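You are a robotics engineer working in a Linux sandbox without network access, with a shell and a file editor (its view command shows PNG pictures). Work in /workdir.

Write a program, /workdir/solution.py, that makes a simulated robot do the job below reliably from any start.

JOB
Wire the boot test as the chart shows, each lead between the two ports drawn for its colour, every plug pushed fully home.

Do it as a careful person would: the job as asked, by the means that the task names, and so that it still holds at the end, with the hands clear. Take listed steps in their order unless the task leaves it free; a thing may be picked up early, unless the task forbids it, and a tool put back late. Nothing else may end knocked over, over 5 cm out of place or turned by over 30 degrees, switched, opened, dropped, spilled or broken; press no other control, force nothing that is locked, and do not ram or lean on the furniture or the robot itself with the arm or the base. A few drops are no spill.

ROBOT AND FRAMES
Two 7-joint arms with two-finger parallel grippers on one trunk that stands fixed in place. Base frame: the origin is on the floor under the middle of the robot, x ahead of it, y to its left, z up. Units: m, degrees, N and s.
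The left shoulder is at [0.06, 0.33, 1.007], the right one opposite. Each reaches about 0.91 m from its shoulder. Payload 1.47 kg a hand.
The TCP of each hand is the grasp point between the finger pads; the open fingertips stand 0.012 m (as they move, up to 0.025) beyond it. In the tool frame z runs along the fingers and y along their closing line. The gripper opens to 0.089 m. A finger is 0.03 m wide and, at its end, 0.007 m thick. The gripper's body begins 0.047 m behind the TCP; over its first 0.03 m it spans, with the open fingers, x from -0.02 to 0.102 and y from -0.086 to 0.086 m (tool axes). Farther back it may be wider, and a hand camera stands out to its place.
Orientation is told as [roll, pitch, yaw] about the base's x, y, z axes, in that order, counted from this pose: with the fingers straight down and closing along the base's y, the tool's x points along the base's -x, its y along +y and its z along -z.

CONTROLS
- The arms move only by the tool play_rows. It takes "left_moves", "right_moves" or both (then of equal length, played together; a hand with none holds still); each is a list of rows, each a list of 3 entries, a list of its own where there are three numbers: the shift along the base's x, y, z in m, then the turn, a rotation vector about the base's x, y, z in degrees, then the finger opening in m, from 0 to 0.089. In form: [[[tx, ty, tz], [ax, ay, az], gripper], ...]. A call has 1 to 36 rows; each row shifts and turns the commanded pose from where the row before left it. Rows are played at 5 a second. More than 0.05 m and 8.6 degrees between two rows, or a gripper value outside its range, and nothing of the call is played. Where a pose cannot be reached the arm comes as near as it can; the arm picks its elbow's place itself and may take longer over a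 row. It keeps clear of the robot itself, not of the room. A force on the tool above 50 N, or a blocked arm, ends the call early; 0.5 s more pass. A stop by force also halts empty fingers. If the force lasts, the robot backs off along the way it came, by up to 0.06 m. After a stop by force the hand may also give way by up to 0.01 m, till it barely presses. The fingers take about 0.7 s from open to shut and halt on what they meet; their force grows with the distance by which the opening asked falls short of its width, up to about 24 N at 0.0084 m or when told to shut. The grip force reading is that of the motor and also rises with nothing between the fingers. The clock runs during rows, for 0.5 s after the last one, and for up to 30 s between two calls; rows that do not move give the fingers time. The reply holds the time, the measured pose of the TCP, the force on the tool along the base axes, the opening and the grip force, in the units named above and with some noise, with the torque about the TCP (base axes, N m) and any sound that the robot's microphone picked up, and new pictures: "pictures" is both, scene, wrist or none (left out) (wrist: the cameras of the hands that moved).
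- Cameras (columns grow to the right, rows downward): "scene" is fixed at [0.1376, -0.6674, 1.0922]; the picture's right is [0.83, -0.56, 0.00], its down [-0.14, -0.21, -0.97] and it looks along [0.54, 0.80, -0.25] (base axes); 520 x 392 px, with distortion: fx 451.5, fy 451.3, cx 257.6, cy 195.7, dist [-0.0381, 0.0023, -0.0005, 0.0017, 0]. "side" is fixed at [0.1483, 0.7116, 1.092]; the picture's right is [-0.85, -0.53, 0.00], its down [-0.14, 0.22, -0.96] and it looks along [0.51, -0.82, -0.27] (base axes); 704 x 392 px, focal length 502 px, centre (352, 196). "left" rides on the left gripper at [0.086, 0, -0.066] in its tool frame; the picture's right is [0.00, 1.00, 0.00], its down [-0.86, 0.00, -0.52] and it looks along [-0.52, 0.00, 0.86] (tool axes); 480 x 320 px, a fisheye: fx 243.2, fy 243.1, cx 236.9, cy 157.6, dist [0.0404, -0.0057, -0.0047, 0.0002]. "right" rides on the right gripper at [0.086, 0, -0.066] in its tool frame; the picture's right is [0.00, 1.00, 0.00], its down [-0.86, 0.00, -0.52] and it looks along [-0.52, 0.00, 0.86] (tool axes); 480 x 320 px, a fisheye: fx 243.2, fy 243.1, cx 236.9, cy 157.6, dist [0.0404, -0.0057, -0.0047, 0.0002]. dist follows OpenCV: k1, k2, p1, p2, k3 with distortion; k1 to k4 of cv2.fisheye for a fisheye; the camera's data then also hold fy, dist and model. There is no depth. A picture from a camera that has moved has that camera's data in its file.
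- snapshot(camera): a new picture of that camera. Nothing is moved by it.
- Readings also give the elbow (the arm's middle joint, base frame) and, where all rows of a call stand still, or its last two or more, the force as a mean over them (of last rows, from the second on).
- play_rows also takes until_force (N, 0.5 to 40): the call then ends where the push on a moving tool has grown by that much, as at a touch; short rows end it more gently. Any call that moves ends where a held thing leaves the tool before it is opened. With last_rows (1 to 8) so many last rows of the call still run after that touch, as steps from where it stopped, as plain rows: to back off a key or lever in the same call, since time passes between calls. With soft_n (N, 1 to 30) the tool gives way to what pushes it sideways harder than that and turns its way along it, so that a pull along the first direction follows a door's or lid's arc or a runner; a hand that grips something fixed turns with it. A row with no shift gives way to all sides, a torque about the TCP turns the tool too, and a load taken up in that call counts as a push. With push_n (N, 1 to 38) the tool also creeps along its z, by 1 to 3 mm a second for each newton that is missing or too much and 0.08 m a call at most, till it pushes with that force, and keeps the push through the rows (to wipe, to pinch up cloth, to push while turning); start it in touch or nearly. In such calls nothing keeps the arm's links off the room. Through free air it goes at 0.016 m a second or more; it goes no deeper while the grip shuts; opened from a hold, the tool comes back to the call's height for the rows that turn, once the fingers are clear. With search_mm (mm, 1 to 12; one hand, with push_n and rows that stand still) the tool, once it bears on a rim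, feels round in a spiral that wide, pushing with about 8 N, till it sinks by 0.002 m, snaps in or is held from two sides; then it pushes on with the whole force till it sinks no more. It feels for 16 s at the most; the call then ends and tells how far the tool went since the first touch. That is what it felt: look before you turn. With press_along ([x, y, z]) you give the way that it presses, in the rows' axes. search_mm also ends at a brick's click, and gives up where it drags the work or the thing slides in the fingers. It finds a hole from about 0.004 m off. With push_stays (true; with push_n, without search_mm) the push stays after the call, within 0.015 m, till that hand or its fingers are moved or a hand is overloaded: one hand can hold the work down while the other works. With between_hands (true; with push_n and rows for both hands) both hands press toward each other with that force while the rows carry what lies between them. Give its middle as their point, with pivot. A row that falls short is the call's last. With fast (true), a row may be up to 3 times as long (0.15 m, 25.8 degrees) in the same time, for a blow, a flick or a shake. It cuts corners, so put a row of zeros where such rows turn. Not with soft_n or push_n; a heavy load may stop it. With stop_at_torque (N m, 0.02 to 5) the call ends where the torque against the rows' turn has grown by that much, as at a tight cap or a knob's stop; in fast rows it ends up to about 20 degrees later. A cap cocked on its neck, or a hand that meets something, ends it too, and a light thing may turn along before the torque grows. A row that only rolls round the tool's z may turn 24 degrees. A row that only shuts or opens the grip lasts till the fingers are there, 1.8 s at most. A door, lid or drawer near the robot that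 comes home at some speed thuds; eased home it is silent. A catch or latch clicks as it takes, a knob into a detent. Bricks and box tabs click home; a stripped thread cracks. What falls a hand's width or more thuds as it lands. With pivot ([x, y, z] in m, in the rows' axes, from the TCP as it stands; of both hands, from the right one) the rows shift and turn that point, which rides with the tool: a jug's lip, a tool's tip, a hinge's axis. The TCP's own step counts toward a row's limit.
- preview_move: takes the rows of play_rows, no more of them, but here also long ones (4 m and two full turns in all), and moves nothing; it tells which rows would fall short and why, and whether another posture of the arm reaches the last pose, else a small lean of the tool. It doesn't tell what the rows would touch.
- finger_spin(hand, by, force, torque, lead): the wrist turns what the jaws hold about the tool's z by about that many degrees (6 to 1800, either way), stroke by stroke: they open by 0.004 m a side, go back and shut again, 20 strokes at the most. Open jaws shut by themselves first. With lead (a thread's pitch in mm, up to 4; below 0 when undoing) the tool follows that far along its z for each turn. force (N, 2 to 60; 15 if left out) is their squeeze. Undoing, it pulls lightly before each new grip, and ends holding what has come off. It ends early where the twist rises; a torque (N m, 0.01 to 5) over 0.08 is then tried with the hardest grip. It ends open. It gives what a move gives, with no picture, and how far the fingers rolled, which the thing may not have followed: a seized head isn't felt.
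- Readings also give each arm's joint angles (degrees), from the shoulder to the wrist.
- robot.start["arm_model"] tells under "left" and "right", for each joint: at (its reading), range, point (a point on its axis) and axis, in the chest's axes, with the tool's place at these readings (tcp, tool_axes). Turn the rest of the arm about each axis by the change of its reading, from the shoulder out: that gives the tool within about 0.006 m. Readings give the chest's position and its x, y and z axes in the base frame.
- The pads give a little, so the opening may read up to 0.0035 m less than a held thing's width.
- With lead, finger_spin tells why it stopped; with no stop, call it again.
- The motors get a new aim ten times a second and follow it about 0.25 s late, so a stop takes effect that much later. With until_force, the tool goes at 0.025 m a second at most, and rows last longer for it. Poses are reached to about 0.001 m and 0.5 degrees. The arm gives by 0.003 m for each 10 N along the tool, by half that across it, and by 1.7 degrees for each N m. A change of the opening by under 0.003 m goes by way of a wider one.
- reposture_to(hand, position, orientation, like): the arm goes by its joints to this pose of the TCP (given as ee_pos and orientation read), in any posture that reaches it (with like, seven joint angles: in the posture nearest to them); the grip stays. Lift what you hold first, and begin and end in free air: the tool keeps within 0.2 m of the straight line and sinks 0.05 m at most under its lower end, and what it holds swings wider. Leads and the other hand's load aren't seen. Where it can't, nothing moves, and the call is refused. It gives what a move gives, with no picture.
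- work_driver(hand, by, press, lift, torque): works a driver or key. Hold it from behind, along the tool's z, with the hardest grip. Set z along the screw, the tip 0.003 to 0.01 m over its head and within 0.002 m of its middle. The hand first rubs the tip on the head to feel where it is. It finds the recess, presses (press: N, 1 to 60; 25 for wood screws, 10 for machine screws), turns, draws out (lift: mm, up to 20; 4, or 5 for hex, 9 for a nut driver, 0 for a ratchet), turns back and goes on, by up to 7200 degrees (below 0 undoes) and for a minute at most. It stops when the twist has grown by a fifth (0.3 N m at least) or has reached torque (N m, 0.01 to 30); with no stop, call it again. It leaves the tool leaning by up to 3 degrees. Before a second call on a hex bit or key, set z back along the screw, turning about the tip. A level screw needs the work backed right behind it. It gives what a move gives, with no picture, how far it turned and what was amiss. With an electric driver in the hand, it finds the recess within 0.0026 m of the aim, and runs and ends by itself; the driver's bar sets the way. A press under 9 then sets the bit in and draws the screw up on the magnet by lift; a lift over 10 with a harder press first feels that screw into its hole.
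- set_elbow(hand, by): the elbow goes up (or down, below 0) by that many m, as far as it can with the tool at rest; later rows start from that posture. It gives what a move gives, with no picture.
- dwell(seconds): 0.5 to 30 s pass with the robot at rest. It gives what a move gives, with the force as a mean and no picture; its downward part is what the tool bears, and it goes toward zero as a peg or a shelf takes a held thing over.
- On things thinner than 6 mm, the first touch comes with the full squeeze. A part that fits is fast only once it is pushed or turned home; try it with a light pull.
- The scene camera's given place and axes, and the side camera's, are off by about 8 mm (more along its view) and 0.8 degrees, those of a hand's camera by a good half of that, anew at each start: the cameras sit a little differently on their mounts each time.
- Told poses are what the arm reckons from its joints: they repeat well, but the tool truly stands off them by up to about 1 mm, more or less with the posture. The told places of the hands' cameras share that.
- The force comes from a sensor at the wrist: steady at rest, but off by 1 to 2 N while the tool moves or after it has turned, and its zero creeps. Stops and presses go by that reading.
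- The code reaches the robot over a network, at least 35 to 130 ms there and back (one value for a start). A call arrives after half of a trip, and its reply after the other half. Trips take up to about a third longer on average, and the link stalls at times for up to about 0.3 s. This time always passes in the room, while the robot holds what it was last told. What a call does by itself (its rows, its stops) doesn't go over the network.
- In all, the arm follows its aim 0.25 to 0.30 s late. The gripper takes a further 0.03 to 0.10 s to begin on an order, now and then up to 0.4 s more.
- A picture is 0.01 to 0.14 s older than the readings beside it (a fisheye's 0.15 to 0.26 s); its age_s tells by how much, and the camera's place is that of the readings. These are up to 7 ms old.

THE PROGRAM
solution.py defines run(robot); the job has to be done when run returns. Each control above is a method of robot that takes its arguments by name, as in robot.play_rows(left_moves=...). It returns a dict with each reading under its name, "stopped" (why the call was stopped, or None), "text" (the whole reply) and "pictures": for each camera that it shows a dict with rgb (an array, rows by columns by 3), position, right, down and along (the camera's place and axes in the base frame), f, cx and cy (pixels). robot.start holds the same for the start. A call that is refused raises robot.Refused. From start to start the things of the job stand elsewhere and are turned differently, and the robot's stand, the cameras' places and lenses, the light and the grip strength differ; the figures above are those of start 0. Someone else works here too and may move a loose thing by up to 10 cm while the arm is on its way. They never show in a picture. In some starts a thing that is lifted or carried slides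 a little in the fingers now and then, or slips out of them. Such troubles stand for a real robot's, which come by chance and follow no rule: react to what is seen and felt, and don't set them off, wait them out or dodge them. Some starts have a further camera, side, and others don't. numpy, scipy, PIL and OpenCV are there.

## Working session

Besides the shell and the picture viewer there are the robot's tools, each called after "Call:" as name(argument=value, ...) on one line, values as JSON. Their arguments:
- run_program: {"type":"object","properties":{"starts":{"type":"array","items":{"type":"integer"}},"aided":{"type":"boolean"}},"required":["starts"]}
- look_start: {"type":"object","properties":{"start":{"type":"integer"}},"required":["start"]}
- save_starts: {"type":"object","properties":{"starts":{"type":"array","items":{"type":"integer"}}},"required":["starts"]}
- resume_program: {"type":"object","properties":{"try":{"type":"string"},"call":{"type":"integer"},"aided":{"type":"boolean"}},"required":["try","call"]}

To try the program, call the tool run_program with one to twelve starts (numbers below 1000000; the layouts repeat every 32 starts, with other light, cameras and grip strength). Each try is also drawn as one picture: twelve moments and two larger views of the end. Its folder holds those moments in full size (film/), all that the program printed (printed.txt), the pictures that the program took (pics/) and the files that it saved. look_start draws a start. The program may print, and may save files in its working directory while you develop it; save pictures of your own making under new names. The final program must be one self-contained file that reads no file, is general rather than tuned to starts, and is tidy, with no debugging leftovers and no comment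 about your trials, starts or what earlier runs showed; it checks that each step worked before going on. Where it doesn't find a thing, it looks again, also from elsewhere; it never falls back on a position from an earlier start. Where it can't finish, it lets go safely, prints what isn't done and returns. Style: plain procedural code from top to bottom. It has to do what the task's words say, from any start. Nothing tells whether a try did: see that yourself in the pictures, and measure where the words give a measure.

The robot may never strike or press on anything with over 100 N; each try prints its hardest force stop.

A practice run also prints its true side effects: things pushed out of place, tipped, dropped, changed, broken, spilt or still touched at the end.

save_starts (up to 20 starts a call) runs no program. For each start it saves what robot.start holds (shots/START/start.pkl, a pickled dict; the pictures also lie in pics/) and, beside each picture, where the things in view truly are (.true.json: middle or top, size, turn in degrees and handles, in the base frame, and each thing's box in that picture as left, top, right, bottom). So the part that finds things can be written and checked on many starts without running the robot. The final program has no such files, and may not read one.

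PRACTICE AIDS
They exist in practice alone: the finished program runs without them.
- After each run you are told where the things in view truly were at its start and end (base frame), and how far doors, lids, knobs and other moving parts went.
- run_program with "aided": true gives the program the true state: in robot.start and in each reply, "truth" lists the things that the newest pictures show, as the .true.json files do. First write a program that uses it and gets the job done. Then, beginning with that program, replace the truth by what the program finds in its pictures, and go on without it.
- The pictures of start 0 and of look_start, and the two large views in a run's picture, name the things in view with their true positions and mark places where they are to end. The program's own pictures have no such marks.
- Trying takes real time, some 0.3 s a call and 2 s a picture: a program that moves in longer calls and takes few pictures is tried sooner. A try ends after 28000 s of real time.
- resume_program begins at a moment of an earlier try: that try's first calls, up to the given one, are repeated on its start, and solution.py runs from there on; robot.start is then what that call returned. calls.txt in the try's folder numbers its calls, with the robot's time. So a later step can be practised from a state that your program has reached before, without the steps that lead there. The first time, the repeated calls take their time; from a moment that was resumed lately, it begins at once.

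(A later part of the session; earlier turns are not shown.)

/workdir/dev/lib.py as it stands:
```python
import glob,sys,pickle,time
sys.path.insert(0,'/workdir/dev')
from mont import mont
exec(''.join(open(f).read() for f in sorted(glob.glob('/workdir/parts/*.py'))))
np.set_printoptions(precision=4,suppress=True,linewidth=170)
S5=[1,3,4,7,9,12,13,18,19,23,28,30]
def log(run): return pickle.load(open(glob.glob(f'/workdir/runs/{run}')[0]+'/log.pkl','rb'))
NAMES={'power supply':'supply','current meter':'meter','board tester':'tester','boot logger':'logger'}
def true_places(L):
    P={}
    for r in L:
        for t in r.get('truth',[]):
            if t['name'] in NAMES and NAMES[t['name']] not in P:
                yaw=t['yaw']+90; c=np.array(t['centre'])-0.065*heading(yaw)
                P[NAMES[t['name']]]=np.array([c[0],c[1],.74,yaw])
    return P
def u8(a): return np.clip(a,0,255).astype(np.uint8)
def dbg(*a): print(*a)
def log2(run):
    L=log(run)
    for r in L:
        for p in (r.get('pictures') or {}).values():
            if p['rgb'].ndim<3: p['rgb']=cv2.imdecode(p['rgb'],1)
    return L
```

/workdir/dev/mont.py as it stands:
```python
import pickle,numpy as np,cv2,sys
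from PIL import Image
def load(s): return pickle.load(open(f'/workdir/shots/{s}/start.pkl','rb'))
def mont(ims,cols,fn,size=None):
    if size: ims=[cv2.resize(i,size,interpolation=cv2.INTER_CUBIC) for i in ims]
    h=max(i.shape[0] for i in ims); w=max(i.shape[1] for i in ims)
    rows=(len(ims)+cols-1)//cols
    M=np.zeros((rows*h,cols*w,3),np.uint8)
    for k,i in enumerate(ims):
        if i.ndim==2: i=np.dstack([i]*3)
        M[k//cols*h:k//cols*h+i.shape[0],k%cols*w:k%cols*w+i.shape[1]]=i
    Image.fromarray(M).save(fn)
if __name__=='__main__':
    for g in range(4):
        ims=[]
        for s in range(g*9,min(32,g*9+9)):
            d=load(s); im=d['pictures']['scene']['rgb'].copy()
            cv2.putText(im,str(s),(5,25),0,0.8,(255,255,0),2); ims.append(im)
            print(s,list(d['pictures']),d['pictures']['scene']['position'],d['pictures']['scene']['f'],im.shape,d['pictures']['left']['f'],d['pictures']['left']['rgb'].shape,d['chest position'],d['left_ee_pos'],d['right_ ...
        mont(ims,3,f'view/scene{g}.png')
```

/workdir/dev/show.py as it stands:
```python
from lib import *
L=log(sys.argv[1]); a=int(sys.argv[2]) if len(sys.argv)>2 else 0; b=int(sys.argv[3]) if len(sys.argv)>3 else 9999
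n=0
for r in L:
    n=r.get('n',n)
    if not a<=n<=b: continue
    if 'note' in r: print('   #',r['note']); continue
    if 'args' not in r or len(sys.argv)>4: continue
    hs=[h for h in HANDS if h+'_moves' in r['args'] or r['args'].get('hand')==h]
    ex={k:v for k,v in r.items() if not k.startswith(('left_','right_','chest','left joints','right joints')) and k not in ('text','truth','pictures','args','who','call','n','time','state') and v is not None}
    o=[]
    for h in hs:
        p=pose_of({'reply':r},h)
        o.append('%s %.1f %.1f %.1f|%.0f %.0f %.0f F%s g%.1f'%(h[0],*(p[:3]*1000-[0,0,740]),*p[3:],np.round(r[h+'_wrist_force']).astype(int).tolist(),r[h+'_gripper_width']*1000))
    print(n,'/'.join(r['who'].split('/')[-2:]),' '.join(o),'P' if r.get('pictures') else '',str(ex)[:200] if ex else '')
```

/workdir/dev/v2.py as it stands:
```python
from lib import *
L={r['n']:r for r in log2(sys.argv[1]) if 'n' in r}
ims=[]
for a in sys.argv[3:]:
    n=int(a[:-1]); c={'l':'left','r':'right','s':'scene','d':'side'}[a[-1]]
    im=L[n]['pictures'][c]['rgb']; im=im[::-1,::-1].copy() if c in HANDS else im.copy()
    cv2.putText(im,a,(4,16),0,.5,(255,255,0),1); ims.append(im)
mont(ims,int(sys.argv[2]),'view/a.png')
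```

Call:
run_program(starts=[71,77,78,79,80,81,82,83,84,85,86,87], aided=true)

```text
start 71: the program ran to its end; ended at 471 s after 227 calls; force stops 0; side effects: none; picture: runs/017_start71/film.png
truly, at the start (base frame, m): red lead middle [0.626, -0.048, 0.742]; red plug middle [0.592, 0.114, 0.746], turned 12.0 degrees; red plug middle [0.661, -0.21, 0.746], turned -168.0 degrees; yellow lead middle [0.575, -0.273, 0.742]; yellow plug middle [0.536, -0.112, 0.746], turned 13.0 degrees; yellow plug middle [0.614, -0.435, 0.746], turned -166.0 degrees; white lead middle [0.561, -0.195, 0.744]; white plug middle [0.565, -0.034, 0.744], turned 4.0 degrees; white plug middle [0.531, -0.354, 0.744], turned 165.0 degrees; black lead middle [0.546, -0.114, 0.744]; black plug middle [0.631, 0.117, 0.746], turned -14.0 degrees; black plug middle [0.51, -0.36, 0.746], turned 166.0 degrees
truly, at the end (base frame, m): red lead middle [0.598, 0.031, 0.77]; red plug middle [0.693, 0.067, 0.782], turned -90.0 degrees; red plug middle [0.692, -0.01, 0.782], turned -90.0 degrees; yellow lead middle [0.599, -0.108, 0.769]; yellow plug middle [0.693, -0.066, 0.782], turned -90.0 degrees; yellow plug middle [0.693, -0.137, 0.782], turned -90.0 degrees; white lead middle [0.602, -0.298, 0.763]; white plug middle [0.689, -0.245, 0.782], turned -91.0 degrees; white plug middle [0.689, -0.331, 0.782], turned -89.0 degrees; black lead middle [0.586, -0.031, 0.759]; black plug middle [0.693, 0.123, 0.782], turned -90.0 degrees; black plug middle [0.693, -0.191, 0.782], turned -91.0 degrees; address label middle [0.73, -0.485, 0.815], turned -90.0 degrees; boot logger middle [0.765, -0.331, 0.788], turned -90.0 degrees; power supply middle [0.765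, 0.095, 0.795], turned -90.0 degrees; current meter middle [0.765, -0.038, 0.788], turned -90.0 degrees
truly, parts that move: brown mailer left inner wall turns from 90 (shut) to 0 (open) degrees: -0 at the start, -0 to -0 on the way, -0 at the end; brown mailer left wall top turns from 90 (shut) to 0 (open) degrees: -0 at the start, -0 to -0 on the way, -0 at the end; brown mailer left outer wall turns from 90 (shut) to 0 (open) degrees: -0 at the start, -0 to -0 on the way, -0 at the end
All eight plugs are home.

start 77: the program ran to its end; ended at 450 s after 226 calls; force stops 0; side effects: none; picture: runs/017_start77/film.png
truly, at the start (base frame, m): red lead middle [0.512, 0.116, 0.744]; red plug middle [0.517, 0.282, 0.746], turned 1.0 degrees; red plug middle [0.469, -0.042, 0.746], turned 154.0 degrees; yellow lead middle [0.543, -0.009, 0.742]; yellow plug middle [0.574, 0.154, 0.746], turned -11.0 degrees; yellow plug middle [0.511, -0.172, 0.746], turned 168.0 degrees; white lead middle [0.492, -0.098, 0.742]; white plug middle [0.489, 0.065, 0.744], turned 0.0 degrees; white plug middle [0.496, -0.261, 0.744], turned -179.0 degrees; black lead middle [0.465, -0.019, 0.743]; black plug middle [0.533, 0.216, 0.746], turned -12.0 degrees; black plug middle [0.423, -0.263, 0.746], turned 167.0 degrees; power supply middle [0.665, 0.245, 0.795], turned -90.0 degrees; current meter middle [0.665, 0.112, 0.788], turned -90.0 degrees; address label middle [0.63, -0.335, 0.815], turned -90.0 degrees; boot logger middle [0.658, -0.198, 0.788], turned -100.0 degrees
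truly, at the end (base frame, m): red lead middle [0.499, 0.18, 0.77]; red plug middle [0.593, 0.217, 0.782], turned -90.0 degrees; red plug middle [0.593, 0.14, 0.782], turned -90.0 degrees; yellow lead middle [0.501, 0.043, 0.763]; yellow plug middle [0.593, 0.084, 0.782], turned -90.0 degrees; yellow plug middle [0.593, 0.013, 0.782], turned -89.0 degrees; white lead middle [0.496, -0.131, 0.771]; white plug middle [0.589, -0.095, 0.782], turned -90.0 degrees; white plug middle [0.582, -0.184, 0.782], turned -101.0 degrees; black lead middle [0.486, 0.113, 0.761]; black plug middle [0.593, 0.273, 0.782], turned -90.0 degrees; black plug middle [0.593, -0.041, 0.782], turned -90.0 degrees; boot logger middle [0.658, -0.198, 0.788], turned -100.0 degrees; address label middle [0.63, -0.335, 0.815], turned -90.0 degrees; power supply middle [0.665, 0.245, 0.795], turned -90.0 degrees; current meter middle [0.665, 0.112, 0.788], turned -90.0 degrees
truly, parts that move: brown mailer left inner wall turns from 90 (shut) to 0 (open) degrees: -0 at the start, -0 to -0 on the way, -0 at the end
All eight plugs are home.

start 78: the program ran to its end; ended at 447 s after 221 calls; force stops 0; side effects: none; picture: runs/017_start78/film.png
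truly, at the start (base frame, m): red lead middle [0.644, 0.115, 0.742]; red plug middle [0.644, 0.281, 0.746], turned 0.0 degrees; red plug middle [0.644, -0.051, 0.746], turned 180.0 degrees; yellow lead middle [0.583, 0.05, 0.742]; yellow plug middle [0.557, 0.214, 0.746], turned 9.0 degrees; yellow plug middle [0.61, -0.114, 0.746], turned -171.0 degrees; white lead middle [0.522, -0.095, 0.742]; white plug middle [0.531, 0.067, 0.744], turned -3.0 degrees; white plug middle [0.513, -0.258, 0.744], turned 177.0 degrees; black lead middle [0.521, -0.063, 0.743]; black plug middle [0.505, 0.182, 0.746], turned 7.0 degrees; black plug middle [0.561, -0.307, 0.746], turned -173.0 degrees; boot logger middle [0.724, -0.197, 0.788], turned -105.0 degrees; address label middle [0.73, -0.335, 0.815], turned -90.0 degrees; board tester middle [0.765, -0.041, 0.782], turned -90.0 degrees; brown mailer left inner wall middle [0.597, -0.427, 0.741], turned to -0.0 degrees (shut 90.0, open 0.0)
truly, at the end (base frame, m): red lead middle [0.599, 0.183, 0.769]; red plug middle [0.693, 0.217, 0.782], turned -90.0 degrees; red plug middle [0.692, 0.14, 0.782], turned -90.0 degrees; yellow lead middle [0.599, 0.043, 0.769]; yellow plug middle [0.693, 0.084, 0.782], turned -90.0 degrees; yellow plug middle [0.693, 0.013, 0.782], turned -90.0 degrees; white lead middle [0.582, -0.116, 0.771]; white plug middle [0.689, -0.095, 0.782], turned -92.0 degrees; white plug middle [0.65, -0.177, 0.782], turned -105.0 degrees; black lead middle [0.588, 0.112, 0.759]; black plug middle [0.693, 0.273, 0.782], turned -90.0 degrees; black plug middle [0.693, -0.041, 0.782], turned -90.0 degrees; boot logger middle [0.724, -0.197, 0.788], turned -105.0 degrees; address label middle [0.73,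 -0.335, 0.815], turned -90.0 degrees; power supply middle [0.765, 0.245, 0.795], turned -90.0 degrees; current meter middle [0.765, 0.112, 0.788], turned -90.0 degrees
truly, parts that move: brown mailer left inner wall turns from 90 (shut) to 0 (open) degrees: -0 at the start, -0 to -0 on the way, -0 at the end; brown mailer left wall top turns from 90 (shut) to 0 (open) degrees: -0 at the start, -0 to -0 on the way, -0 at the end
All eight plugs are home.

start 79: the program ran to its end; ended at 380 s after 196 calls; force stops 0; side effects: none; picture: runs/017_start79/film.png
truly, at the start (base frame, m): red lead middle [0.628, 0.132, 0.742]; red plug middle [0.618, 0.297, 0.746], turned 3.0 degrees; red plug middle [0.638, -0.034, 0.746], turned -177.0 degrees; yellow lead middle [0.617, -0.03, 0.742]; yellow plug middle [0.616, 0.135, 0.746], turned 1.0 degrees; yellow plug middle [0.619, -0.196, 0.746], turned -179.0 degrees; white lead middle [0.546, -0.063, 0.742]; white plug middle [0.533, 0.099, 0.744], turned 4.0 degrees; white plug middle [0.558, -0.225, 0.744], turned -176.0 degrees; black lead middle [0.502, 0.034, 0.742]; black plug middle [0.526, 0.279, 0.746], turned -6.0 degrees; black plug middle [0.479, -0.211, 0.746], turned 174.0 degrees; boot logger middle [0.724, -0.194, 0.788], turned -101.0 degrees; address label middle [0.73, -0.335, 0.815], turned -90.0 degrees; power supply middle [0.763, 0.252, 0.795], turned -90.0 degrees; brown mailer left inner wall middle [0.597, -0.427, 0.741], turned to -0.0 degrees (shut 90.0, open 0.0)
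truly, at the end (base frame, m): red lead middle [0.598, 0.186, 0.77]; red plug middle [0.691, 0.225, 0.782], turned -90.0 degrees; red plug middle [0.692, 0.14, 0.782], turned -90.0 degrees; yellow lead middle [0.599, 0.044, 0.77]; yellow plug middle [0.693, 0.084, 0.782], turned -90.0 degrees; yellow plug middle [0.693, 0.013, 0.782], turned -90.0 degrees; white lead middle [0.582, -0.12, 0.768]; white plug middle [0.689, -0.095, 0.782], turned -92.0 degrees; white plug middle [0.652, -0.179, 0.781], turned -101.0 degrees; black lead middle [0.59, 0.116, 0.759]; black plug middle [0.691, 0.28, 0.782], turned -90.0 degrees; black plug middle [0.693, -0.041, 0.782], turned -90.0 degrees; boot logger middle [0.726, -0.194, 0.788], turned -101.0 degrees; address label middle [0.73, -0.335, 0.815], turned -90.0 degrees; power supply middle [0.763, 0.252, 0.795], turned -90.0 degrees; current meter middle [0.765, 0.112, 0.788], turned -90.0 degrees
truly, parts that move: brown mailer left inner wall turns from 90 (shut) to 0 (open) degrees: -0 at the start, -0 to -0 on the way, -0 at the end; brown mailer left wall top turns from 90 (shut) to 0 (open) degrees: -0 at the start, -0 to -0 on the way, -0 at the end; brown mailer left front ear turns from 90 (shut) to 0 (open) degrees: -0 at the start, -0 to -0 on the way, -0 at the end; brown mailer left outer wall turns from 90 (shut) to 0 (open) degrees: -0 at the start, -0 to -0 on the way, -0 at the end
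All eight plugs are home.

start 80: the program ran to its end; ended at 598 s after 297 calls; force stops 0; side effects: none; picture: runs/017_start80/film.png
truly, at the start (base frame, m): red lead middle [0.589, 0.035, 0.742]; red plug middle [0.589, 0.201, 0.746], turned 0.0 degrees; red plug middle [0.589, -0.131, 0.746], turned -180.0 degrees; yellow lead middle [0.566, -0.059, 0.742]; yellow plug middle [0.55, 0.106, 0.746], turned 5.0 degrees; yellow plug middle [0.582, -0.224, 0.746], turned -175.0 degrees; white lead middle [0.51, -0.116, 0.742]; white plug middle [0.496, 0.046, 0.744], turned 5.0 degrees; white plug middle [0.524, -0.278, 0.744], turned -175.0 degrees; black lead middle [0.495, -0.004, 0.742]; black plug middle [0.535, 0.238, 0.746], turned -7.0 degrees; black plug middle [0.474, -0.25, 0.746], turned 173.0 degrees; current meter middle [0.715, 0.062, 0.788], turned -90.0 degrees; power supply middle [0.715, 0.195, 0.795], turned -90.0 degrees; address label middle [0.68, -0.385, 0.815], turned -90.0 degrees; board tester middle [0.715, -0.091, 0.782], turned -90.0 degrees
truly, at the end (base frame, m): red lead middle [0.548, 0.131, 0.774]; red plug middle [0.643, 0.167, 0.782], turned -90.0 degrees; red plug middle [0.643, 0.09, 0.782], turned -90.0 degrees; yellow lead middle [0.549, -0.006, 0.77]; yellow plug middle [0.643, 0.034, 0.782], turned -90.0 degrees; yellow plug middle [0.643, -0.037, 0.782], turned -90.0 degrees; white lead middle [0.549, -0.186, 0.769]; white plug middle [0.638, -0.145, 0.781], turned -91.0 degrees; white plug middle [0.639, -0.231, 0.782], turned -90.0 degrees; black lead middle [0.538, 0.062, 0.758]; black plug middle [0.643, 0.223, 0.782], turned -89.0 degrees; black plug middle [0.643, -0.091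, 0.782], turned -90.0 degrees; address label middle [0.68, -0.385, 0.815], turned -90.0 degrees; boot logger middle [0.715, -0.231, 0.788], turned -90.0 degrees; power supply middle [0.715, 0.195, 0.795], turned -90.0 degrees; current meter middle [0.715, 0.062, 0.788], turned -90.0 degrees
truly, parts that move: brown mailer left inner wall turns from 90 (shut) to 0 (open) degrees: -0 at the start, -0 to -0 on the way, -0 at the end; brown mailer left wall top turns from 90 (shut) to 0 (open) degrees: -0 at the start, -0 to -0 on the way, -0 at the end
All eight plugs are home.

start 81: the program ran to its end; ended at 473 s after 233 calls; force stops 0; side effects: none; picture: runs/017_start81/film.png
truly, at the start (base frame, m): red lead middle [0.588, 0.161, 0.742]; red plug middle [0.58, 0.326, 0.746], turned 3.0 degrees; red plug middle [0.598, -0.005, 0.746], turned -175.0 degrees; yellow lead middle [0.519, -0.053, 0.742]; yellow plug middle [0.486, 0.11, 0.746], turned 8.0 degrees; yellow plug middle [0.541, -0.217, 0.746], turned -178.0 degrees; white lead middle [0.542, 0.052, 0.745]; white plug middle [0.569, 0.211, 0.744], turned -4.0 degrees; white plug middle [0.493, -0.102, 0.745], turned 161.0 degrees; black lead middle [0.572, 0.009, 0.742]; black plug middle [0.504, 0.248, 0.746], turned 15.0 degrees; black plug middle [0.634, -0.23, 0.746], turned -163.0 degrees; power supply middle [0.701, 0.298, 0.795], turned -91.0 degrees
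truly, at the end (base frame, m): red lead middle [0.541, 0.233, 0.77]; red plug middle [0.628, 0.272, 0.782], turned -91.0 degrees; red plug middle [0.642, 0.19, 0.782], turned -90.0 degrees; yellow lead middle [0.549, 0.093, 0.769]; yellow plug middle [0.643, 0.134, 0.782], turned -90.0 degrees; yellow plug middle [0.642, 0.063, 0.782], turned -90.0 degrees; white lead middle [0.549, -0.086, 0.769]; white plug middle [0.639, -0.045, 0.781], turned -91.0 degrees; white plug middle [0.639, -0.131, 0.782], turned -90.0 degrees; black lead middle [0.533, 0.164, 0.759]; black plug middle [0.629, 0.328, 0.782], turned -91.0 degrees; black plug middle [0.643, 0.009, 0.782], turned -91.0 degrees; power supply middle [0.701, 0.298, 0.795], turned -91.0 degrees; address label middle [0.68, -0.285, 0.815], turned -90.0 degrees; boot logger middle [0.715, -0.131, 0.788], turned -90.0 degrees; current meter middle [0.715, 0.162, 0.788], turned -90.0 degrees
truly, parts that move: brown mailer left inner wall turns from 90 (shut) to 0 (open) degrees: -0 at the start, -0 to -0 on the way, -0 at the end; brown mailer left wall top turns from 90 (shut) to 0 (open) degrees: -0 at the start, -0 to -0 on the way, -0 at the end; brown mailer left outer wall turns from 90 (shut) to 0 (open) degrees: -0 at the start, -0 to -0 on the way, -0 at the end; brown mailer left front ear turns from 90 (shut) to 0 (open) degrees: -0 at the start, -0 to -0 on the way, -0 at the end
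All eight plugs are home.

start 82: the program ran to its end; ended at 475 s after 235 calls; force stops 0; side effects: none; picture: runs/017_start82/film.png
truly, at the start (base frame, m): red lead middle [0.656, -0.08, 0.742]; red plug middle [0.668, 0.086, 0.746], turned -4.0 degrees; red plug middle [0.643, -0.245, 0.746], turned 176.0 degrees; yellow lead middle [0.577, -0.261, 0.742]; yellow plug middle [0.592, -0.096, 0.746], turned -2.0 degrees; yellow plug middle [0.56, -0.426, 0.746], turned 175.0 degrees; white lead middle [0.581, -0.068, 0.749]; white plug middle [0.56, 0.092, 0.744], turned 12.0 degrees; white plug middle [0.562, -0.226, 0.745], turned 164.0 degrees; black lead middle [0.564, -0.109, 0.742]; black plug middle [0.603, 0.132, 0.746], turned -8.0 degrees; black plug middle [0.527, -0.351, 0.746], turned 171.0 degrees; address label middle [0.73, -0.485, 0.815], turned -90.0 degrees; power supply middle [0.765, 0.095, 0.795], turned -90.0 degrees; boot logger middle [0.765, -0.331, 0.788], turned -90.0 degrees; brown mailer left inner wall middle [0.597, -0.577, 0.741], turned to -0.0 degrees (shut 90.0, open 0.0)
truly, at the end (base frame, m): red lead middle [0.599, 0.032, 0.77]; red plug middle [0.693, 0.067, 0.782], turned -90.0 degrees; red plug middle [0.693, -0.01, 0.782], turned -90.0 degrees; yellow lead middle [0.599, -0.108, 0.77]; yellow plug middle [0.693, -0.066, 0.782], turned -90.0 degrees; yellow plug middle [0.693, -0.137, 0.782], turned -90.0 degrees; white lead middle [0.602, -0.297, 0.763]; white plug middle [0.69, -0.245, 0.782], turned -90.0 degrees; white plug middle [0.69, -0.331, 0.782], turned -90.0 degrees; black lead middle [0.589, -0.038, 0.759]; black plug middle [0.693, 0.123, 0.782], turned -90.0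 degrees; black plug middle [0.693, -0.191, 0.782], turned -90.0 degrees; address label middle [0.73, -0.485, 0.815], turned -90.0 degrees; power supply middle [0.765, 0.095, 0.795], turned -90.0 degrees; boot logger middle [0.765, -0.331, 0.788], turned -90.0 degrees; current meter middle [0.765, -0.038, 0.788], turned -90.0 degrees
truly, parts that move: brown mailer left inner wall turns from 90 (shut) to 0 (open) degrees: -0 at the start, -0 to -0 on the way, -0 at the end; brown mailer left wall top turns from 90 (shut) to 0 (open) degrees: -0 at the start, -0 to -0 on the way, -0 at the end; brown mailer left outer wall turns from 90 (shut) to 0 (open) degrees: -0 at the start, -0 to -0 on the way, -0 at the end
All eight plugs are home.

start 83: the program ran to its end; ended at 586 s after 297 calls; force stops 0; side effects: none; picture: runs/017_start83/film.png
truly, at the start (base frame, m): red lead middle [0.548, 0.04, 0.746]; red plug middle [0.52, 0.199, 0.746], turned -4.0 degrees; red plug middle [0.616, -0.11, 0.746], turned -157.0 degrees; yellow lead middle [0.569, -0.054, 0.747]; yellow plug middle [0.598, 0.103, 0.746], turned -23.0 degrees; yellow plug middle [0.613, -0.209, 0.746], turned -154.0 degrees; white lead middle [0.541, -0.117, 0.742]; white plug middle [0.525, 0.044, 0.744], turned 6.0 degrees; white plug middle [0.557, -0.279, 0.744], turned -174.0 degrees; black lead middle [0.49, -0.11, 0.742]; black plug middle [0.481, 0.135, 0.746], turned 2.0 degrees; black plug middle [0.498, -0.356, 0.746], turned -178.0 degrees; power supply middle [0.708, 0.203, 0.795], turned -89.0 degrees; current meter middle [0.715, 0.062, 0.788], turned -90.0 degrees; address label middle [0.68, -0.385, 0.815], turned -90.0 degrees; boot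 logger middle [0.715, -0.231, 0.788], turned -90.0 degrees
truly, at the end (base frame, m): red lead middle [0.546, 0.133, 0.772]; red plug middle [0.637, 0.174, 0.782], turned -89.0 degrees; red plug middle [0.642, 0.09, 0.782], turned -90.0 degrees; yellow lead middle [0.549, -0.004, 0.771]; yellow plug middle [0.643, 0.034, 0.782], turned -90.0 degrees; yellow plug middle [0.643, -0.037, 0.782], turned -91.0 degrees; white lead middle [0.549, -0.186, 0.77]; white plug middle [0.639, -0.145, 0.782], turned -91.0 degrees; white plug middle [0.639, -0.231, 0.782], turned -90.0 degrees; black lead middle [0.537, 0.065, 0.759]; black plug middle [0.636, 0.23, 0.782], turned -89.0 degrees; black plug middle [0.643, -0.091, 0.782], turned -90.0 degrees; address label middle [0.68, -0.385, 0.815], turned -90.0 degrees; power supply middle [0.708, 0.203, 0.795], turned -89.0 degrees; boot logger middle [0.715, -0.231, 0.788], turned -90.0 degrees; current meter middle [0.715, 0.062, 0.788], turned -90.0 degrees
truly, parts that move: brown mailer left inner wall turns from 90 (shut) to 0 (open) degrees: -0 at the start, -0 to -0 on the way, -0 at the end; brown mailer left wall top turns from 90 (shut) to 0 (open) degrees: -0 at the start, -0 to -0 on the way, -0 at the end; brown mailer left outer wall turns from 90 (shut) to 0 (open) degrees: -0 at the start, -0 to -0 on the way, -0 at the end; brown mailer left front ear turns from 90 (shut) to 0 (open) degrees: -0 at the start, -0 to -0 on the way, -0 at the end
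All eight plugs are home.

start 84: the program ran to its end; ended at 445 s after 221 calls; force stops 0; side effects: none; picture: runs/017_start84/film.png
truly, at the start (base frame, m): red lead middle [0.595, 0.065, 0.744]; red plug middle [0.546, 0.223, 0.746], turned 13.0 degrees; red plug middle [0.648, -0.092, 0.746], turned -165.0 degrees; yellow lead middle [0.596, 0.078, 0.742]; yellow plug middle [0.618, 0.242, 0.746], turned -3.0 degrees; yellow plug middle [0.584, -0.086, 0.746], turned -176.0 degrees; white lead middle [0.557, -0.114, 0.742]; white plug middle [0.537, 0.048, 0.744], turned 7.0 degrees; white plug middle [0.576, -0.275, 0.744], turned -173.0 degrees; black lead middle [0.513, -0.04, 0.742]; black plug middle [0.506, 0.206, 0.746], turned 2.0 degrees; black plug middle [0.521, -0.286, 0.746], turned -178.0 degrees
truly, at the end (base frame, m): red lead middle [0.599, 0.182, 0.77]; red plug middle [0.693, 0.217, 0.782], turned -90.0 degrees; red plug middle [0.693, 0.139, 0.782], turned -90.0 degrees; yellow lead middle [0.6, 0.042, 0.769]; yellow plug middle [0.694, 0.083, 0.782], turned -90.0 degrees; yellow plug middle [0.693, 0.013, 0.782], turned -90.0 degrees; white lead middle [0.597, -0.134, 0.771]; white plug middle [0.688, -0.095, 0.782], turned -92.0 degrees; white plug middle [0.686, -0.183, 0.782], turned -95.0 degrees; black lead middle [0.589, 0.112, 0.759]; black plug middle [0.693, 0.273, 0.782], turned -90.0 degrees; black plug middle [0.693, -0.041, 0.782], turned -90.0 degrees; address label middle [0.73, -0.335, 0.815], turned -90.0 degrees; boot logger middle [0.762, -0.19, 0.788], turned -95.0 degrees; power supply middle [0.765, 0.245, 0.795], turned -90.0 degrees; current meter middle [0.765, 0.112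, 0.788], turned -90.0 degrees
truly, parts that move: brown mailer left inner wall turns from 90 (shut) to 0 (open) degrees: -0 at the start, -0 to -0 on the way, -0 at the end; brown mailer left wall top turns from 90 (shut) to 0 (open) degrees: -0 at the start, -0 to -0 on the way, -0 at the end; brown mailer left front ear turns from 90 (shut) to 0 (open) degrees: -0 at the start, -0 to -0 on the way, -0 at the end
All eight plugs are home.

start 85: the program ran to its end; ended at 436 s after 223 calls; force stops 0; side effects: none; picture: runs/017_start85/film.png
truly, at the start (base frame, m): red lead middle [0.547, 0.047, 0.747]; red plug middle [0.514, 0.209, 0.746], turned 3.0 degrees; red plug middle [0.608, -0.106, 0.746], turned -152.0 degrees; yellow lead middle [0.565, 0.065, 0.742]; yellow plug middle [0.581, 0.23, 0.746], turned -7.0 degrees; yellow plug middle [0.549, -0.1, 0.746], turned 174.0 degrees; white lead middle [0.492, -0.126, 0.742]; white plug middle [0.48, 0.036, 0.744], turned 4.0 degrees; white plug middle [0.503, -0.288, 0.744], turned -176.0 degrees; black lead middle [0.457, -0.04, 0.742]; black plug middle [0.456, 0.205, 0.746], turned 0.0 degrees; black plug middle [0.458, -0.287, 0.746], turned -180.0 degrees; address label middle [0.68, -0.335, 0.815], turned -90.0 degrees; boot logger middle [0.708, -0.184, 0.788], turned -92.0 degrees; power supply middle [0.705, 0.25, 0.795], turned -87.0 degrees; current meter middle [0.715, 0.112, 0.788], turned -90.0 degrees
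truly, at the end (base frame, m): red lead middle [0.544, 0.176, 0.772]; red plug middle [0.634, 0.218, 0.782], turned -87.0 degrees; red plug middle [0.642, 0.14, 0.782], turned -88.0 degrees; yellow lead middle [0.549, 0.043, 0.77]; yellow plug middle [0.643, 0.084, 0.782], turned -90.0 degrees; yellow plug middle [0.643, 0.013, 0.782], turned -90.0 degrees; white lead middle [0.545, -0.134, 0.771]; white plug middle [0.638, -0.095, 0.782], turned -91.0 degrees; white plug middle [0.631, -0.182, 0.782], turned -91.0 degrees; black lead middle [0.532, 0.11, 0.759]; black plug middle [0.631, 0.274, 0.782], turned -87.0 degrees; black plug middle [0.643, -0.041, 0.782], turned -90.0 degrees; power supply middle [0.705, 0.25, 0.795], turned -87.0 degrees; boot logger middle [0.708, -0.184, 0.788], turned -92.0 degrees; address label middle [0.68, -0.335, 0.815], turned -90.0 degrees; current meter middle [0.715, 0.112, 0.788], turned -90.0 degrees
truly, parts that move: brown mailer left inner wall turns from 90 (shut) to 0 (open) degrees: -0 at the start, -0 to -0 on the way, -0 at the end; brown mailer left wall top turns from 90 (shut) to 0 (open) degrees: -0 at the start, -0 to -0 on the way, -0 at the end; brown mailer left outer wall turns from 90 (shut) to 0 (open) degrees: -0 at the start, -0 to -0 on the way, -0 at the end; brown mailer left front ear turns from 90 (shut) to 0 (open) degrees: -0 at the start, -0 to -0 on the way, -0 at the end
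All eight plugs are home.

start 86: the program ran to its end; ended at 2404 s after 1059 calls; force stops 1, the hardest at 50 N; side effects: none; picture: runs/017_start86/film.png
truly, at the start (base frame, m): red lead middle [0.612, 0.087, 0.742]; red plug middle [0.613, 0.253, 0.746], turned 0.0 degrees; red plug middle [0.611, -0.079, 0.746], turned 180.0 degrees; yellow lead middle [0.578, -0.018, 0.742]; yellow plug middle [0.575, 0.148, 0.746], turned 1.0 degrees; yellow plug middle [0.581, -0.184, 0.746], turned -179.0 degrees; white lead middle [0.533, 0.055, 0.742]; white plug middle [0.534, 0.218, 0.744], turned 0.0 degrees; white plug middle [0.533, -0.107, 0.744], turned -180.0 degrees; black lead middle [0.501, -0.08, 0.742]; black plug middle [0.466, 0.164, 0.746], turned 9.0 degrees; black plug middle [0.54, -0.323, 0.746], turned -171.0 degrees; power supply middle [0.715, 0.245, 0.795], turned -90.0 degrees; current meter middle [0.715, 0.112, 0.788], turned -90.0 degrees; board tester middle [0.715, -0.041, 0.782], turned -90.0 degrees
truly, at the end (base frame, m): red lead middle [0.549, 0.183, 0.769]; red plug middle [0.643, 0.217, 0.782], turned -90.0 degrees; red plug middle [0.643, 0.14, 0.782], turned -90.0 degrees; yellow lead middle [0.55, 0.041, 0.769]; yellow plug middle [0.643, 0.084, 0.782], turned -90.0 degrees; yellow plug middle [0.644, 0.012, 0.782], turned -90.0 degrees; white lead middle [0.516, -0.151, 0.754]; white plug middle [0.64, -0.096, 0.782], turned -90.0 degrees; white plug middle [0.519, -0.228, 0.749], turned -69.0 degrees; black lead middle [0.501, -0.08, 0.742]; black plug middle [0.466, 0.164, 0.746], turned 9.0 degrees; black plug middle [0.541, -0.323, 0.746], turned -170.0 degrees; boot logger middle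 [0.697, -0.198, 0.788], turned -105.0 degrees; address label middle [0.68, -0.335, 0.815], turned -90.0 degrees; power supply middle [0.715, 0.245, 0.795], turned -90.0 degrees; current meter middle [0.715, 0.112, 0.788], turned -90.0 degrees
truly, parts that move: brown mailer left inner wall turns from 90 (shut) to 0 (open) degrees: -0 at the start, -0 to -0 on the way, -0 at the end; brown mailer left wall top turns from 90 (shut) to 0 (open) degrees: -0 at the start, -0 to -0 on the way, -0 at the end; brown mailer left front ear turns from 90 (shut) to 0 (open) degrees: -0 at the start, -0 to -0 on the way, -0 at the end
Not done: no plug is home in supply -, tester -, logger DATA.

start 87: the program ran to its end; ended at 475 s after 238 calls; force stops 0; side effects: none; picture: runs/017_start87/film.png
truly, at the start (base frame, m): red lead middle [0.609, 0.183, 0.742]; red plug middle [0.601, 0.349, 0.746], turned 3.0 degrees; red plug middle [0.619, 0.017, 0.746], turned -177.0 degrees; yellow lead middle [0.595, 0.018, 0.743]; yellow plug middle [0.632, 0.18, 0.746], turned -17.0 degrees; yellow plug middle [0.568, -0.146, 0.746], turned 171.0 degrees; white lead middle [0.524, -0.066, 0.742]; white plug middle [0.528, 0.096, 0.744], turned -2.0 degrees; white plug middle [0.519, -0.229, 0.744], turned 178.0 degrees; black lead middle [0.513, 0.065, 0.742]; black plug middle [0.564, 0.305, 0.746], turned -12.0 degrees; black plug middle [0.463, -0.176, 0.746], turned 168.0 degrees; address label middle [0.68, -0.285, 0.815], turned -90.0 degrees; boot logger middle [0.715, -0.131, 0.788], turned -90.0 degrees; power supply middle [0.713, 0.307, 0.795], turned -87.0 degrees; board tester middle [0.715, 0.009, 0.782], turned -90.0 degrees
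truly, at the end (base frame, m): red lead middle [0.548, 0.236, 0.77]; red plug middle [0.642, 0.276, 0.782], turned -88.0 degrees; red plug middle [0.642, 0.19, 0.782], turned -90.0 degrees; yellow lead middle [0.549, 0.093, 0.769]; yellow plug middle [0.643, 0.134, 0.782], turned -90.0 degrees; yellow plug middle [0.642, 0.063, 0.782], turned -90.0 degrees; white lead middle [0.549, -0.087, 0.768]; white plug middle [0.639, -0.045, 0.781], turned -90.0 degrees; white plug middle [0.639, -0.131, 0.782], turned -90.0 degrees; black lead middle [0.539, 0.165, 0.759]; black plug middle [0.64, 0.332, 0.782], turned -88.0 degrees; black plug middle [0.643, 0.009, 0.782], turned -90.0 degrees; address label middle [0.68, -0.285, 0.815], turned -90.0 degrees; boot logger middle [0.715, -0.131, 0.788], turned -90.0 degrees; power supply middle [0.713, 0.307, 0.795], turned -87.0 degrees; current meter middle [0.715, 0.162, 0.788], turned -90.0 degrees
truly, parts that move: brown mailer left inner wall turns from 90 (shut) to 0 (open) degrees: -0 at the start, -0 to -0 on the way, -0 at the end; brown mailer left wall top turns from 90 (shut) to 0 (open) degrees: -0 at the start, -0 to -0 on the way, -0 at the end; brown mailer left front ear turns from 90 (shut) to 0 (open) degrees: -0 at the start, -0 to -0 on the way, -0 at the end; brown mailer left outer wall turns from 90 (shut) to 0 (open) degrees: -0 at the start, -0 to -0 on the way, -0 at the end
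All eight plugs are home.
```

```bash
cd /workdir; python dev/sum.py '017*' | cut -c1-1500; python dev/show.py 017_start86 85 200 notes | grep -v "# lead\|hinder" | cut -c1-160 | head -90
```

```text
017_start71 15:b>rwy 41:r 82:w 118:w(r) [124 WIDTH 0.0189 0] [137 inhand [-1.7, -0.1, -1.5] -91.0 90 0.0172] 148:y 188:b
017_start77 11:y>rw 38:b>rwy 64:r 106:w 147:y 187:b
017_start78 11:b>yr 37:y>rw 63:r [81 inhand [1.6, 1.4, 0.6] -89.0 91 0.0127] 103:w [121 inhand [-0.5, 0.7, 2.1] -90.0 90 0.0172] 143:y 182:b [200 inhand [0.3, 1.3, 1.3] -90.0 90 0.0136]
017_start79 11:y>rw 37:r [55 inhand [0.9, -0.5, 3.0] -90.0 91 0.0137] 77:w [95 inhand [-1.2, -1.2, 2.8] -89.0 90 0.0173] [106 inhand [-0.4, 0.2, 1.6] -101.0 94 0.0168] [109-110 logger moved [2, 0, 0]] 117:y [136 inhand [-0.3, -0.3, 3.5] -90.0 91 0.0137] 157:b
017_start80 11:y>rw 37:r 76:w>yb 102:w>yb 128:w>yb 154:b>wy 180:w [198 inhand [-2.9, -0.3, 0.1] -90.0 94 0.0173] 219:y 258:b
017_start81 11:w [24 raise_hands stop stopped in row 6 (right hand): the held thing left] [24 SHORT] 34:w [63 inhand [1.8, -1.4, 0.9] -91.0 90 0.0173] 73:b>ry 99:r(l) 115:r [144 inhand [2.2, -1.2, 1.2] -91.0 90 0.0137] 155:y 194:b [222 inhand [1.8, -0.3, 0.4] -90.0 90 0.0137]
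017_start82 [11 UNSEEN] 13:w>ryb [24 WIDTH 0 0] [27 MISS right] [33 UNSEEN] [35 UNSEEN] 35:w>ryb 61:r [90 inhand [1.8, -0.4, -0.2] -90.0 90 0.0128] 100:y 139:b 177:w 213:w(r) [223 inhand [-2.4, 0.1, 2.5] -90.0 90 0.0176]
017_start83 11:y>rw [22 pinch F9] 37:b>rwy 63:b>rwy 89:b>rwy 115:w 154:y 193:r>b 219:b 257:r
017_start84 11:r> 37:y>rw 63:r [81 inhand [-0.5, 1.6, 1.4] -90.0 90 0.0132] 103:w 143:y 182:b
017_start85 11:r> 37:y>rw 63:r 103:w 142:y 184:b
017_start86 [11 MOVED logger []] 16:y [28 pinch F15] [29 pinch F26] [30 pinch F41] [30 SHORT] [30 WIDTH 0 0] [31 grip F41] [33 MISS right] [39 MOVED logger []] 44:y [56 pinch F12] [57 pinch F25] [58 pinch F36] [58 SHORT] [58 WIDTH 0 0] [59 grip F35] [61 MISS right] [67 MOVED logger []] 72:y [84 pinch stop stopped in row 4 (right hand): the force on the to] [84 SHORT] [84 WIDTH 0 0] [86 MISS right] [92 MOVED logger []] 97:y(l) [114 MOVED logger []] 119:y [160 MOVED logger []] 165:w [197 DOUBT] [208 MOVED logger []] 210:w(r) [216 WIDTH 0.0188 0] [225 WIDTH 0.0 -16] [227 MISS right] [231 MOVED logger []] 236:w(r) [247 DOUBT] [252 SHORT] [255 SHORT] [263 MOVED logger []] 268:w(r) [275 WIDTH 0.0188 0] [284 WIDTH 0.012 -16] [287 MISS right] [292 MOVED logger []] 294:w(r) [300 WIDTH 0.0188 0] [309 grip stop stopped in row 2 (right hand): the held thing left] [309 WIDTH 0.0 -16] [311 MISS right] [316 MOVED logger []] 318:r [323 pinch F12] [358 MOVED logger []] [370 MOVED logger []] 375:w(r) [393 NOSNAP 0.4967] [401 NOSNAP 0.0155] [415 MOVED logger []] 420:w(r) [427 WIDTH 0.0188 0] [436 WIDTH 0.0 -16] [438 MISS right] [446 MOVED logger []] [451 UNSEEN] [453 UNSEEN] 453:w(r) [470 NOSNAP -0.1988] [478 NOSNAP 0.0994] [492 MOVED logger []] 494:w(r) [511 NOSNAP -0.0008] [512 inhand [-1.3, -0.3, 2.5] -90.0 90 0.0184] [518 NOSNAP -0.0999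] [532 MOVED logger []] 537:w(r) [544 WIDTH 0.0188 0] [553 WIDTH 0.0 -16] [555 MISS right] [563 MOVED logger []] [568 UNSEEN] [570 UNSEEN] 570:w(r) [580 inha
017_start87 11:y>rw(r) 27:y>rw 54:b>rwy 80:r 120:w [138 inhand [-3.5, -0.0, 0.0] -90.0 94 0.0167] 160:y 199:b
   # MISS right
   # MOVED logger []
   # HANDLE yellow None l
   # close left [([0.5724, 0.1412, 0.7461], 91.4, 0.85)]
   # grasp ([0.0, 0.0, 91.0], 0, 0.026, -11)
   # landed [0.9724, -0.0311, 0.887]
   # berth 0.604 {'left': [0.564, 0.277, 0.742, 0.0, 0.0, 92.157]}
   # MOVED logger []
   # HANDLE yellow None lr
   # close left [([0.5636, 0.2858, 0.7463], 92.4, 0.85)]
   # grasp ([0.0, 0.0, 92.0], 0, 0.026, -11)
   # landed [-0.2265, 0.7349, 0.7643]
   # close right [([0.5699, -0.0316, 0.7463], -94.6, 0.89)]
   # grasp ([0.0, 0.0, -95.0], 0, 0.026, -11)
   # landed [0.3989, -0.1307, 0.2643]
   # inhand left meter OUT [-0.0, -0.0, 0.0] [-1.6, -1.0, 1.7] -90.0 90 0.012
   # port meter OUT 0.8332 [-0.1644, -0.2295]
   # push 2.6 -2.0 set()
   # push 2.6 3.0 set()
   # push 0.8 8.8 set()
   # push -1.5 9.5 {'snap'}
   # inhand right tester + [0.0, 0.0, -0.0] [-0.5, 0.0, 0.5] -90.0 90 0.0136
   # port tester + 0.7805 [0.4987, 0.2168]
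   # push 3.6 -3.5 set()
   # push 3.6 3.1 set()
   # push 3.2 8.7 set()
   # push -0.7 6.7 {'snap'}
   # MOVED logger []
   # HANDLE white None lr
   # close left [([0.5336, 0.2167, 0.7464], 89.8, 0.89)]
   # grasp ([0.0, -8.0, 90.0], 0, 0.029, -7)
   # landed [0.3587, -0.5311, 0.617]
   # close right [([0.5313, -0.1031, 0.7464], -89.4, 0.91)]
   # grasp ([-11.0, 0.0, -89.0], 0, 0.024, 8)
   # landed [-0.2469, 0.7772, -0.5253]
   # inhand left tester DATA [0.0, -8.0, -1.0] [-3.5, 0.2, -0.3] -90.0 90 0.0172
   # port tester DATA 0.9381 [-0.4597, -0.5582]
   # push 1.4 -2.1 set()
   # push 1.4 2.5 set()
   # push 0.6 9.4 set()
   # push 0.0 11.8 set()
   # push -4.2 11.0 {'snap'}
   # inhand right logger DATA [0.0, 0.0, 0.0] [-0.5, 0.6, 0.3] -90.0 90 0.0176
   # port logger DATA 0.2989 [2.6106, -0.8203]
   # DOUBT
   # berth 0.1085 {'right': [0.474, -0.248, 0.744, 0.0, 0.0, 30.0]}
```

```bash
cd /workdir/dev; python - <<'E'
from lib import *
L=log2('017_start86'); print(true_places(L))
for r in L:
    if r.get('n') in (3,4,5,6,7,8,9,10,11,12,13,14,15,16,17,45,73,200,380,460): print(r['n'],r['who'][-40:],'P' if r.get('pictures') else '',r['state'].get('places',{}).get('logger'))
E
cd ..; python dev/show.py 017_start86 25 33 | cut -c1-200; python dev/v2.py 017_start86 3 4l 4r 5r 6r 7r 9r 10r 11r 13r
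```

```text
{'supply': array([0.65 , 0.245, 0.74 , 0.   ]), 'meter': array([0.65 , 0.112, 0.74 , 0.   ]), 'tester': array([ 0.65 , -0.041,  0.74 ,  0.   ]), 'logger': array([  0.6332,  -0.1812,   0.74  , -15.    ])}
3 calibrate/find_meter/look/move P None
4 calibrate/look/move P None
5 calibrate/look/move P [ 0.5959 -0.2296  0.7395 -0.3144]
6 calibrate/look/move P [ 0.5959 -0.2296  0.7395 -0.3144]
7 calibrate/look/move P [ 0.5959 -0.2296  0.7395 -0.3144]
8 wire_up/rest/raise_hands/move  [ 0.5958 -0.2255  0.7395 -0.0512]
9 wire_up/rest/move  [ 0.5958 -0.2255  0.7395 -0.0512]
10 wire_up/survey/look/move P [ 0.5958 -0.2255  0.7395 -0.0512]
11 wire_up/survey/look/move P [ 0.5958 -0.2255  0.7395 -0.0512]
12 up/survey/calibrate/find_meter/look/move P [ 0.5958 -0.2255  0.7395 -0.0512]
13 wire_up/survey/calibrate/look/move P [ 0.5958 -0.2255  0.7395 -0.0512]
14 wire_up/survey/calibrate/look/move P [ 0.595  -0.2296  0.74   -0.318 ]
15 wire_up/survey/calibrate/look/move P [ 0.595  -0.2296  0.74   -0.318 ]
16 wire_up/survey/calibrate/look/move P [ 0.595  -0.2296  0.74   -0.318 ]
17 ake/look_closely/cruise/raise_hands/move  [ 0.5971 -0.2384  0.7398  1.3429]
45 ake/look_closely/cruise/raise_hands/move  [ 0.5975 -0.239   0.7398  1.6433]
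73 ake/look_closely/cruise/raise_hands/move  [ 0.5974 -0.2389  0.7399  0.8718]
200 wire_up/handle/lay_aside/set_down/move  [ 0.5973 -0.2395  0.7399  0.4537]
380 wire_up/handle/<genexpr>/take/pinch/move  [ 0.597  -0.2373  0.7404  1.7755]
460 wire_up/handle/drag/raise_hands/move  [ 0.5956 -0.2247  0.7398 -0.0741]
25 cruise/move r 580.4 -165.9 124.9|0 0 -89 F[2, 2, 1] g50.0  
26 look/move r 580.0 -166.3 65.1|-0 0 -89 F[1, 2, 1] g50.0 P 
   # close right [([0.5797, -0.1768, 0.7463], -89.4, 0.87)]
   # grasp ([0.0, -8.0, -89.0], 0, 0.026, -7)
27 pinch/move r 580.0 -163.2 56.2|0 -8 -89 F[2, 2, 1] g26.0  
28 pinch/move r 582.2 -165.5 29.0|2 -8 -89 F[-5, 2, 14] g26.0  
29 pinch/move r 581.7 -164.6 29.1|2 -7 -89 F[-9, 2, 24] g26.0  
30 pinch/move r 582.0 -165.0 29.2|2 -8 -89 F[-18, 1, 37] g25.6  
   # SHORT
   # landed [2.3743, 5.3711, 27.3123]
   # WIDTH 0 0
31 release/grip r 582.0 -165.0 29.2|2 -8 -89 F[-18, 1, 36] g25.6  
32 release/move r 572.7 -163.5 76.3|-4 -9 -89 F[2, 2, 0] g26.0  
33 release/move r 579.2 -155.9 98.3|2 -8 -89 F[2, 2, 1] g26.0  
   # MISS rightTraceback (most recent call last):
  File "/workdir/dev/v2.py", line 6, in <module>
    im=L[n]['pictures'][c]['rgb']; im=im[::-1,::-1].copy() if c in HANDS else im.copy()
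       ~~~~~~~~~~~~~~~~^^^
KeyError: 'right'
```

```bash
cd /workdir; python dev/v2.py 017_start86 3 4l 4r 5r 6r 7r 10r 11r 3r 26r; ls -t view | head -2
```

```text
a.png
b.png
```

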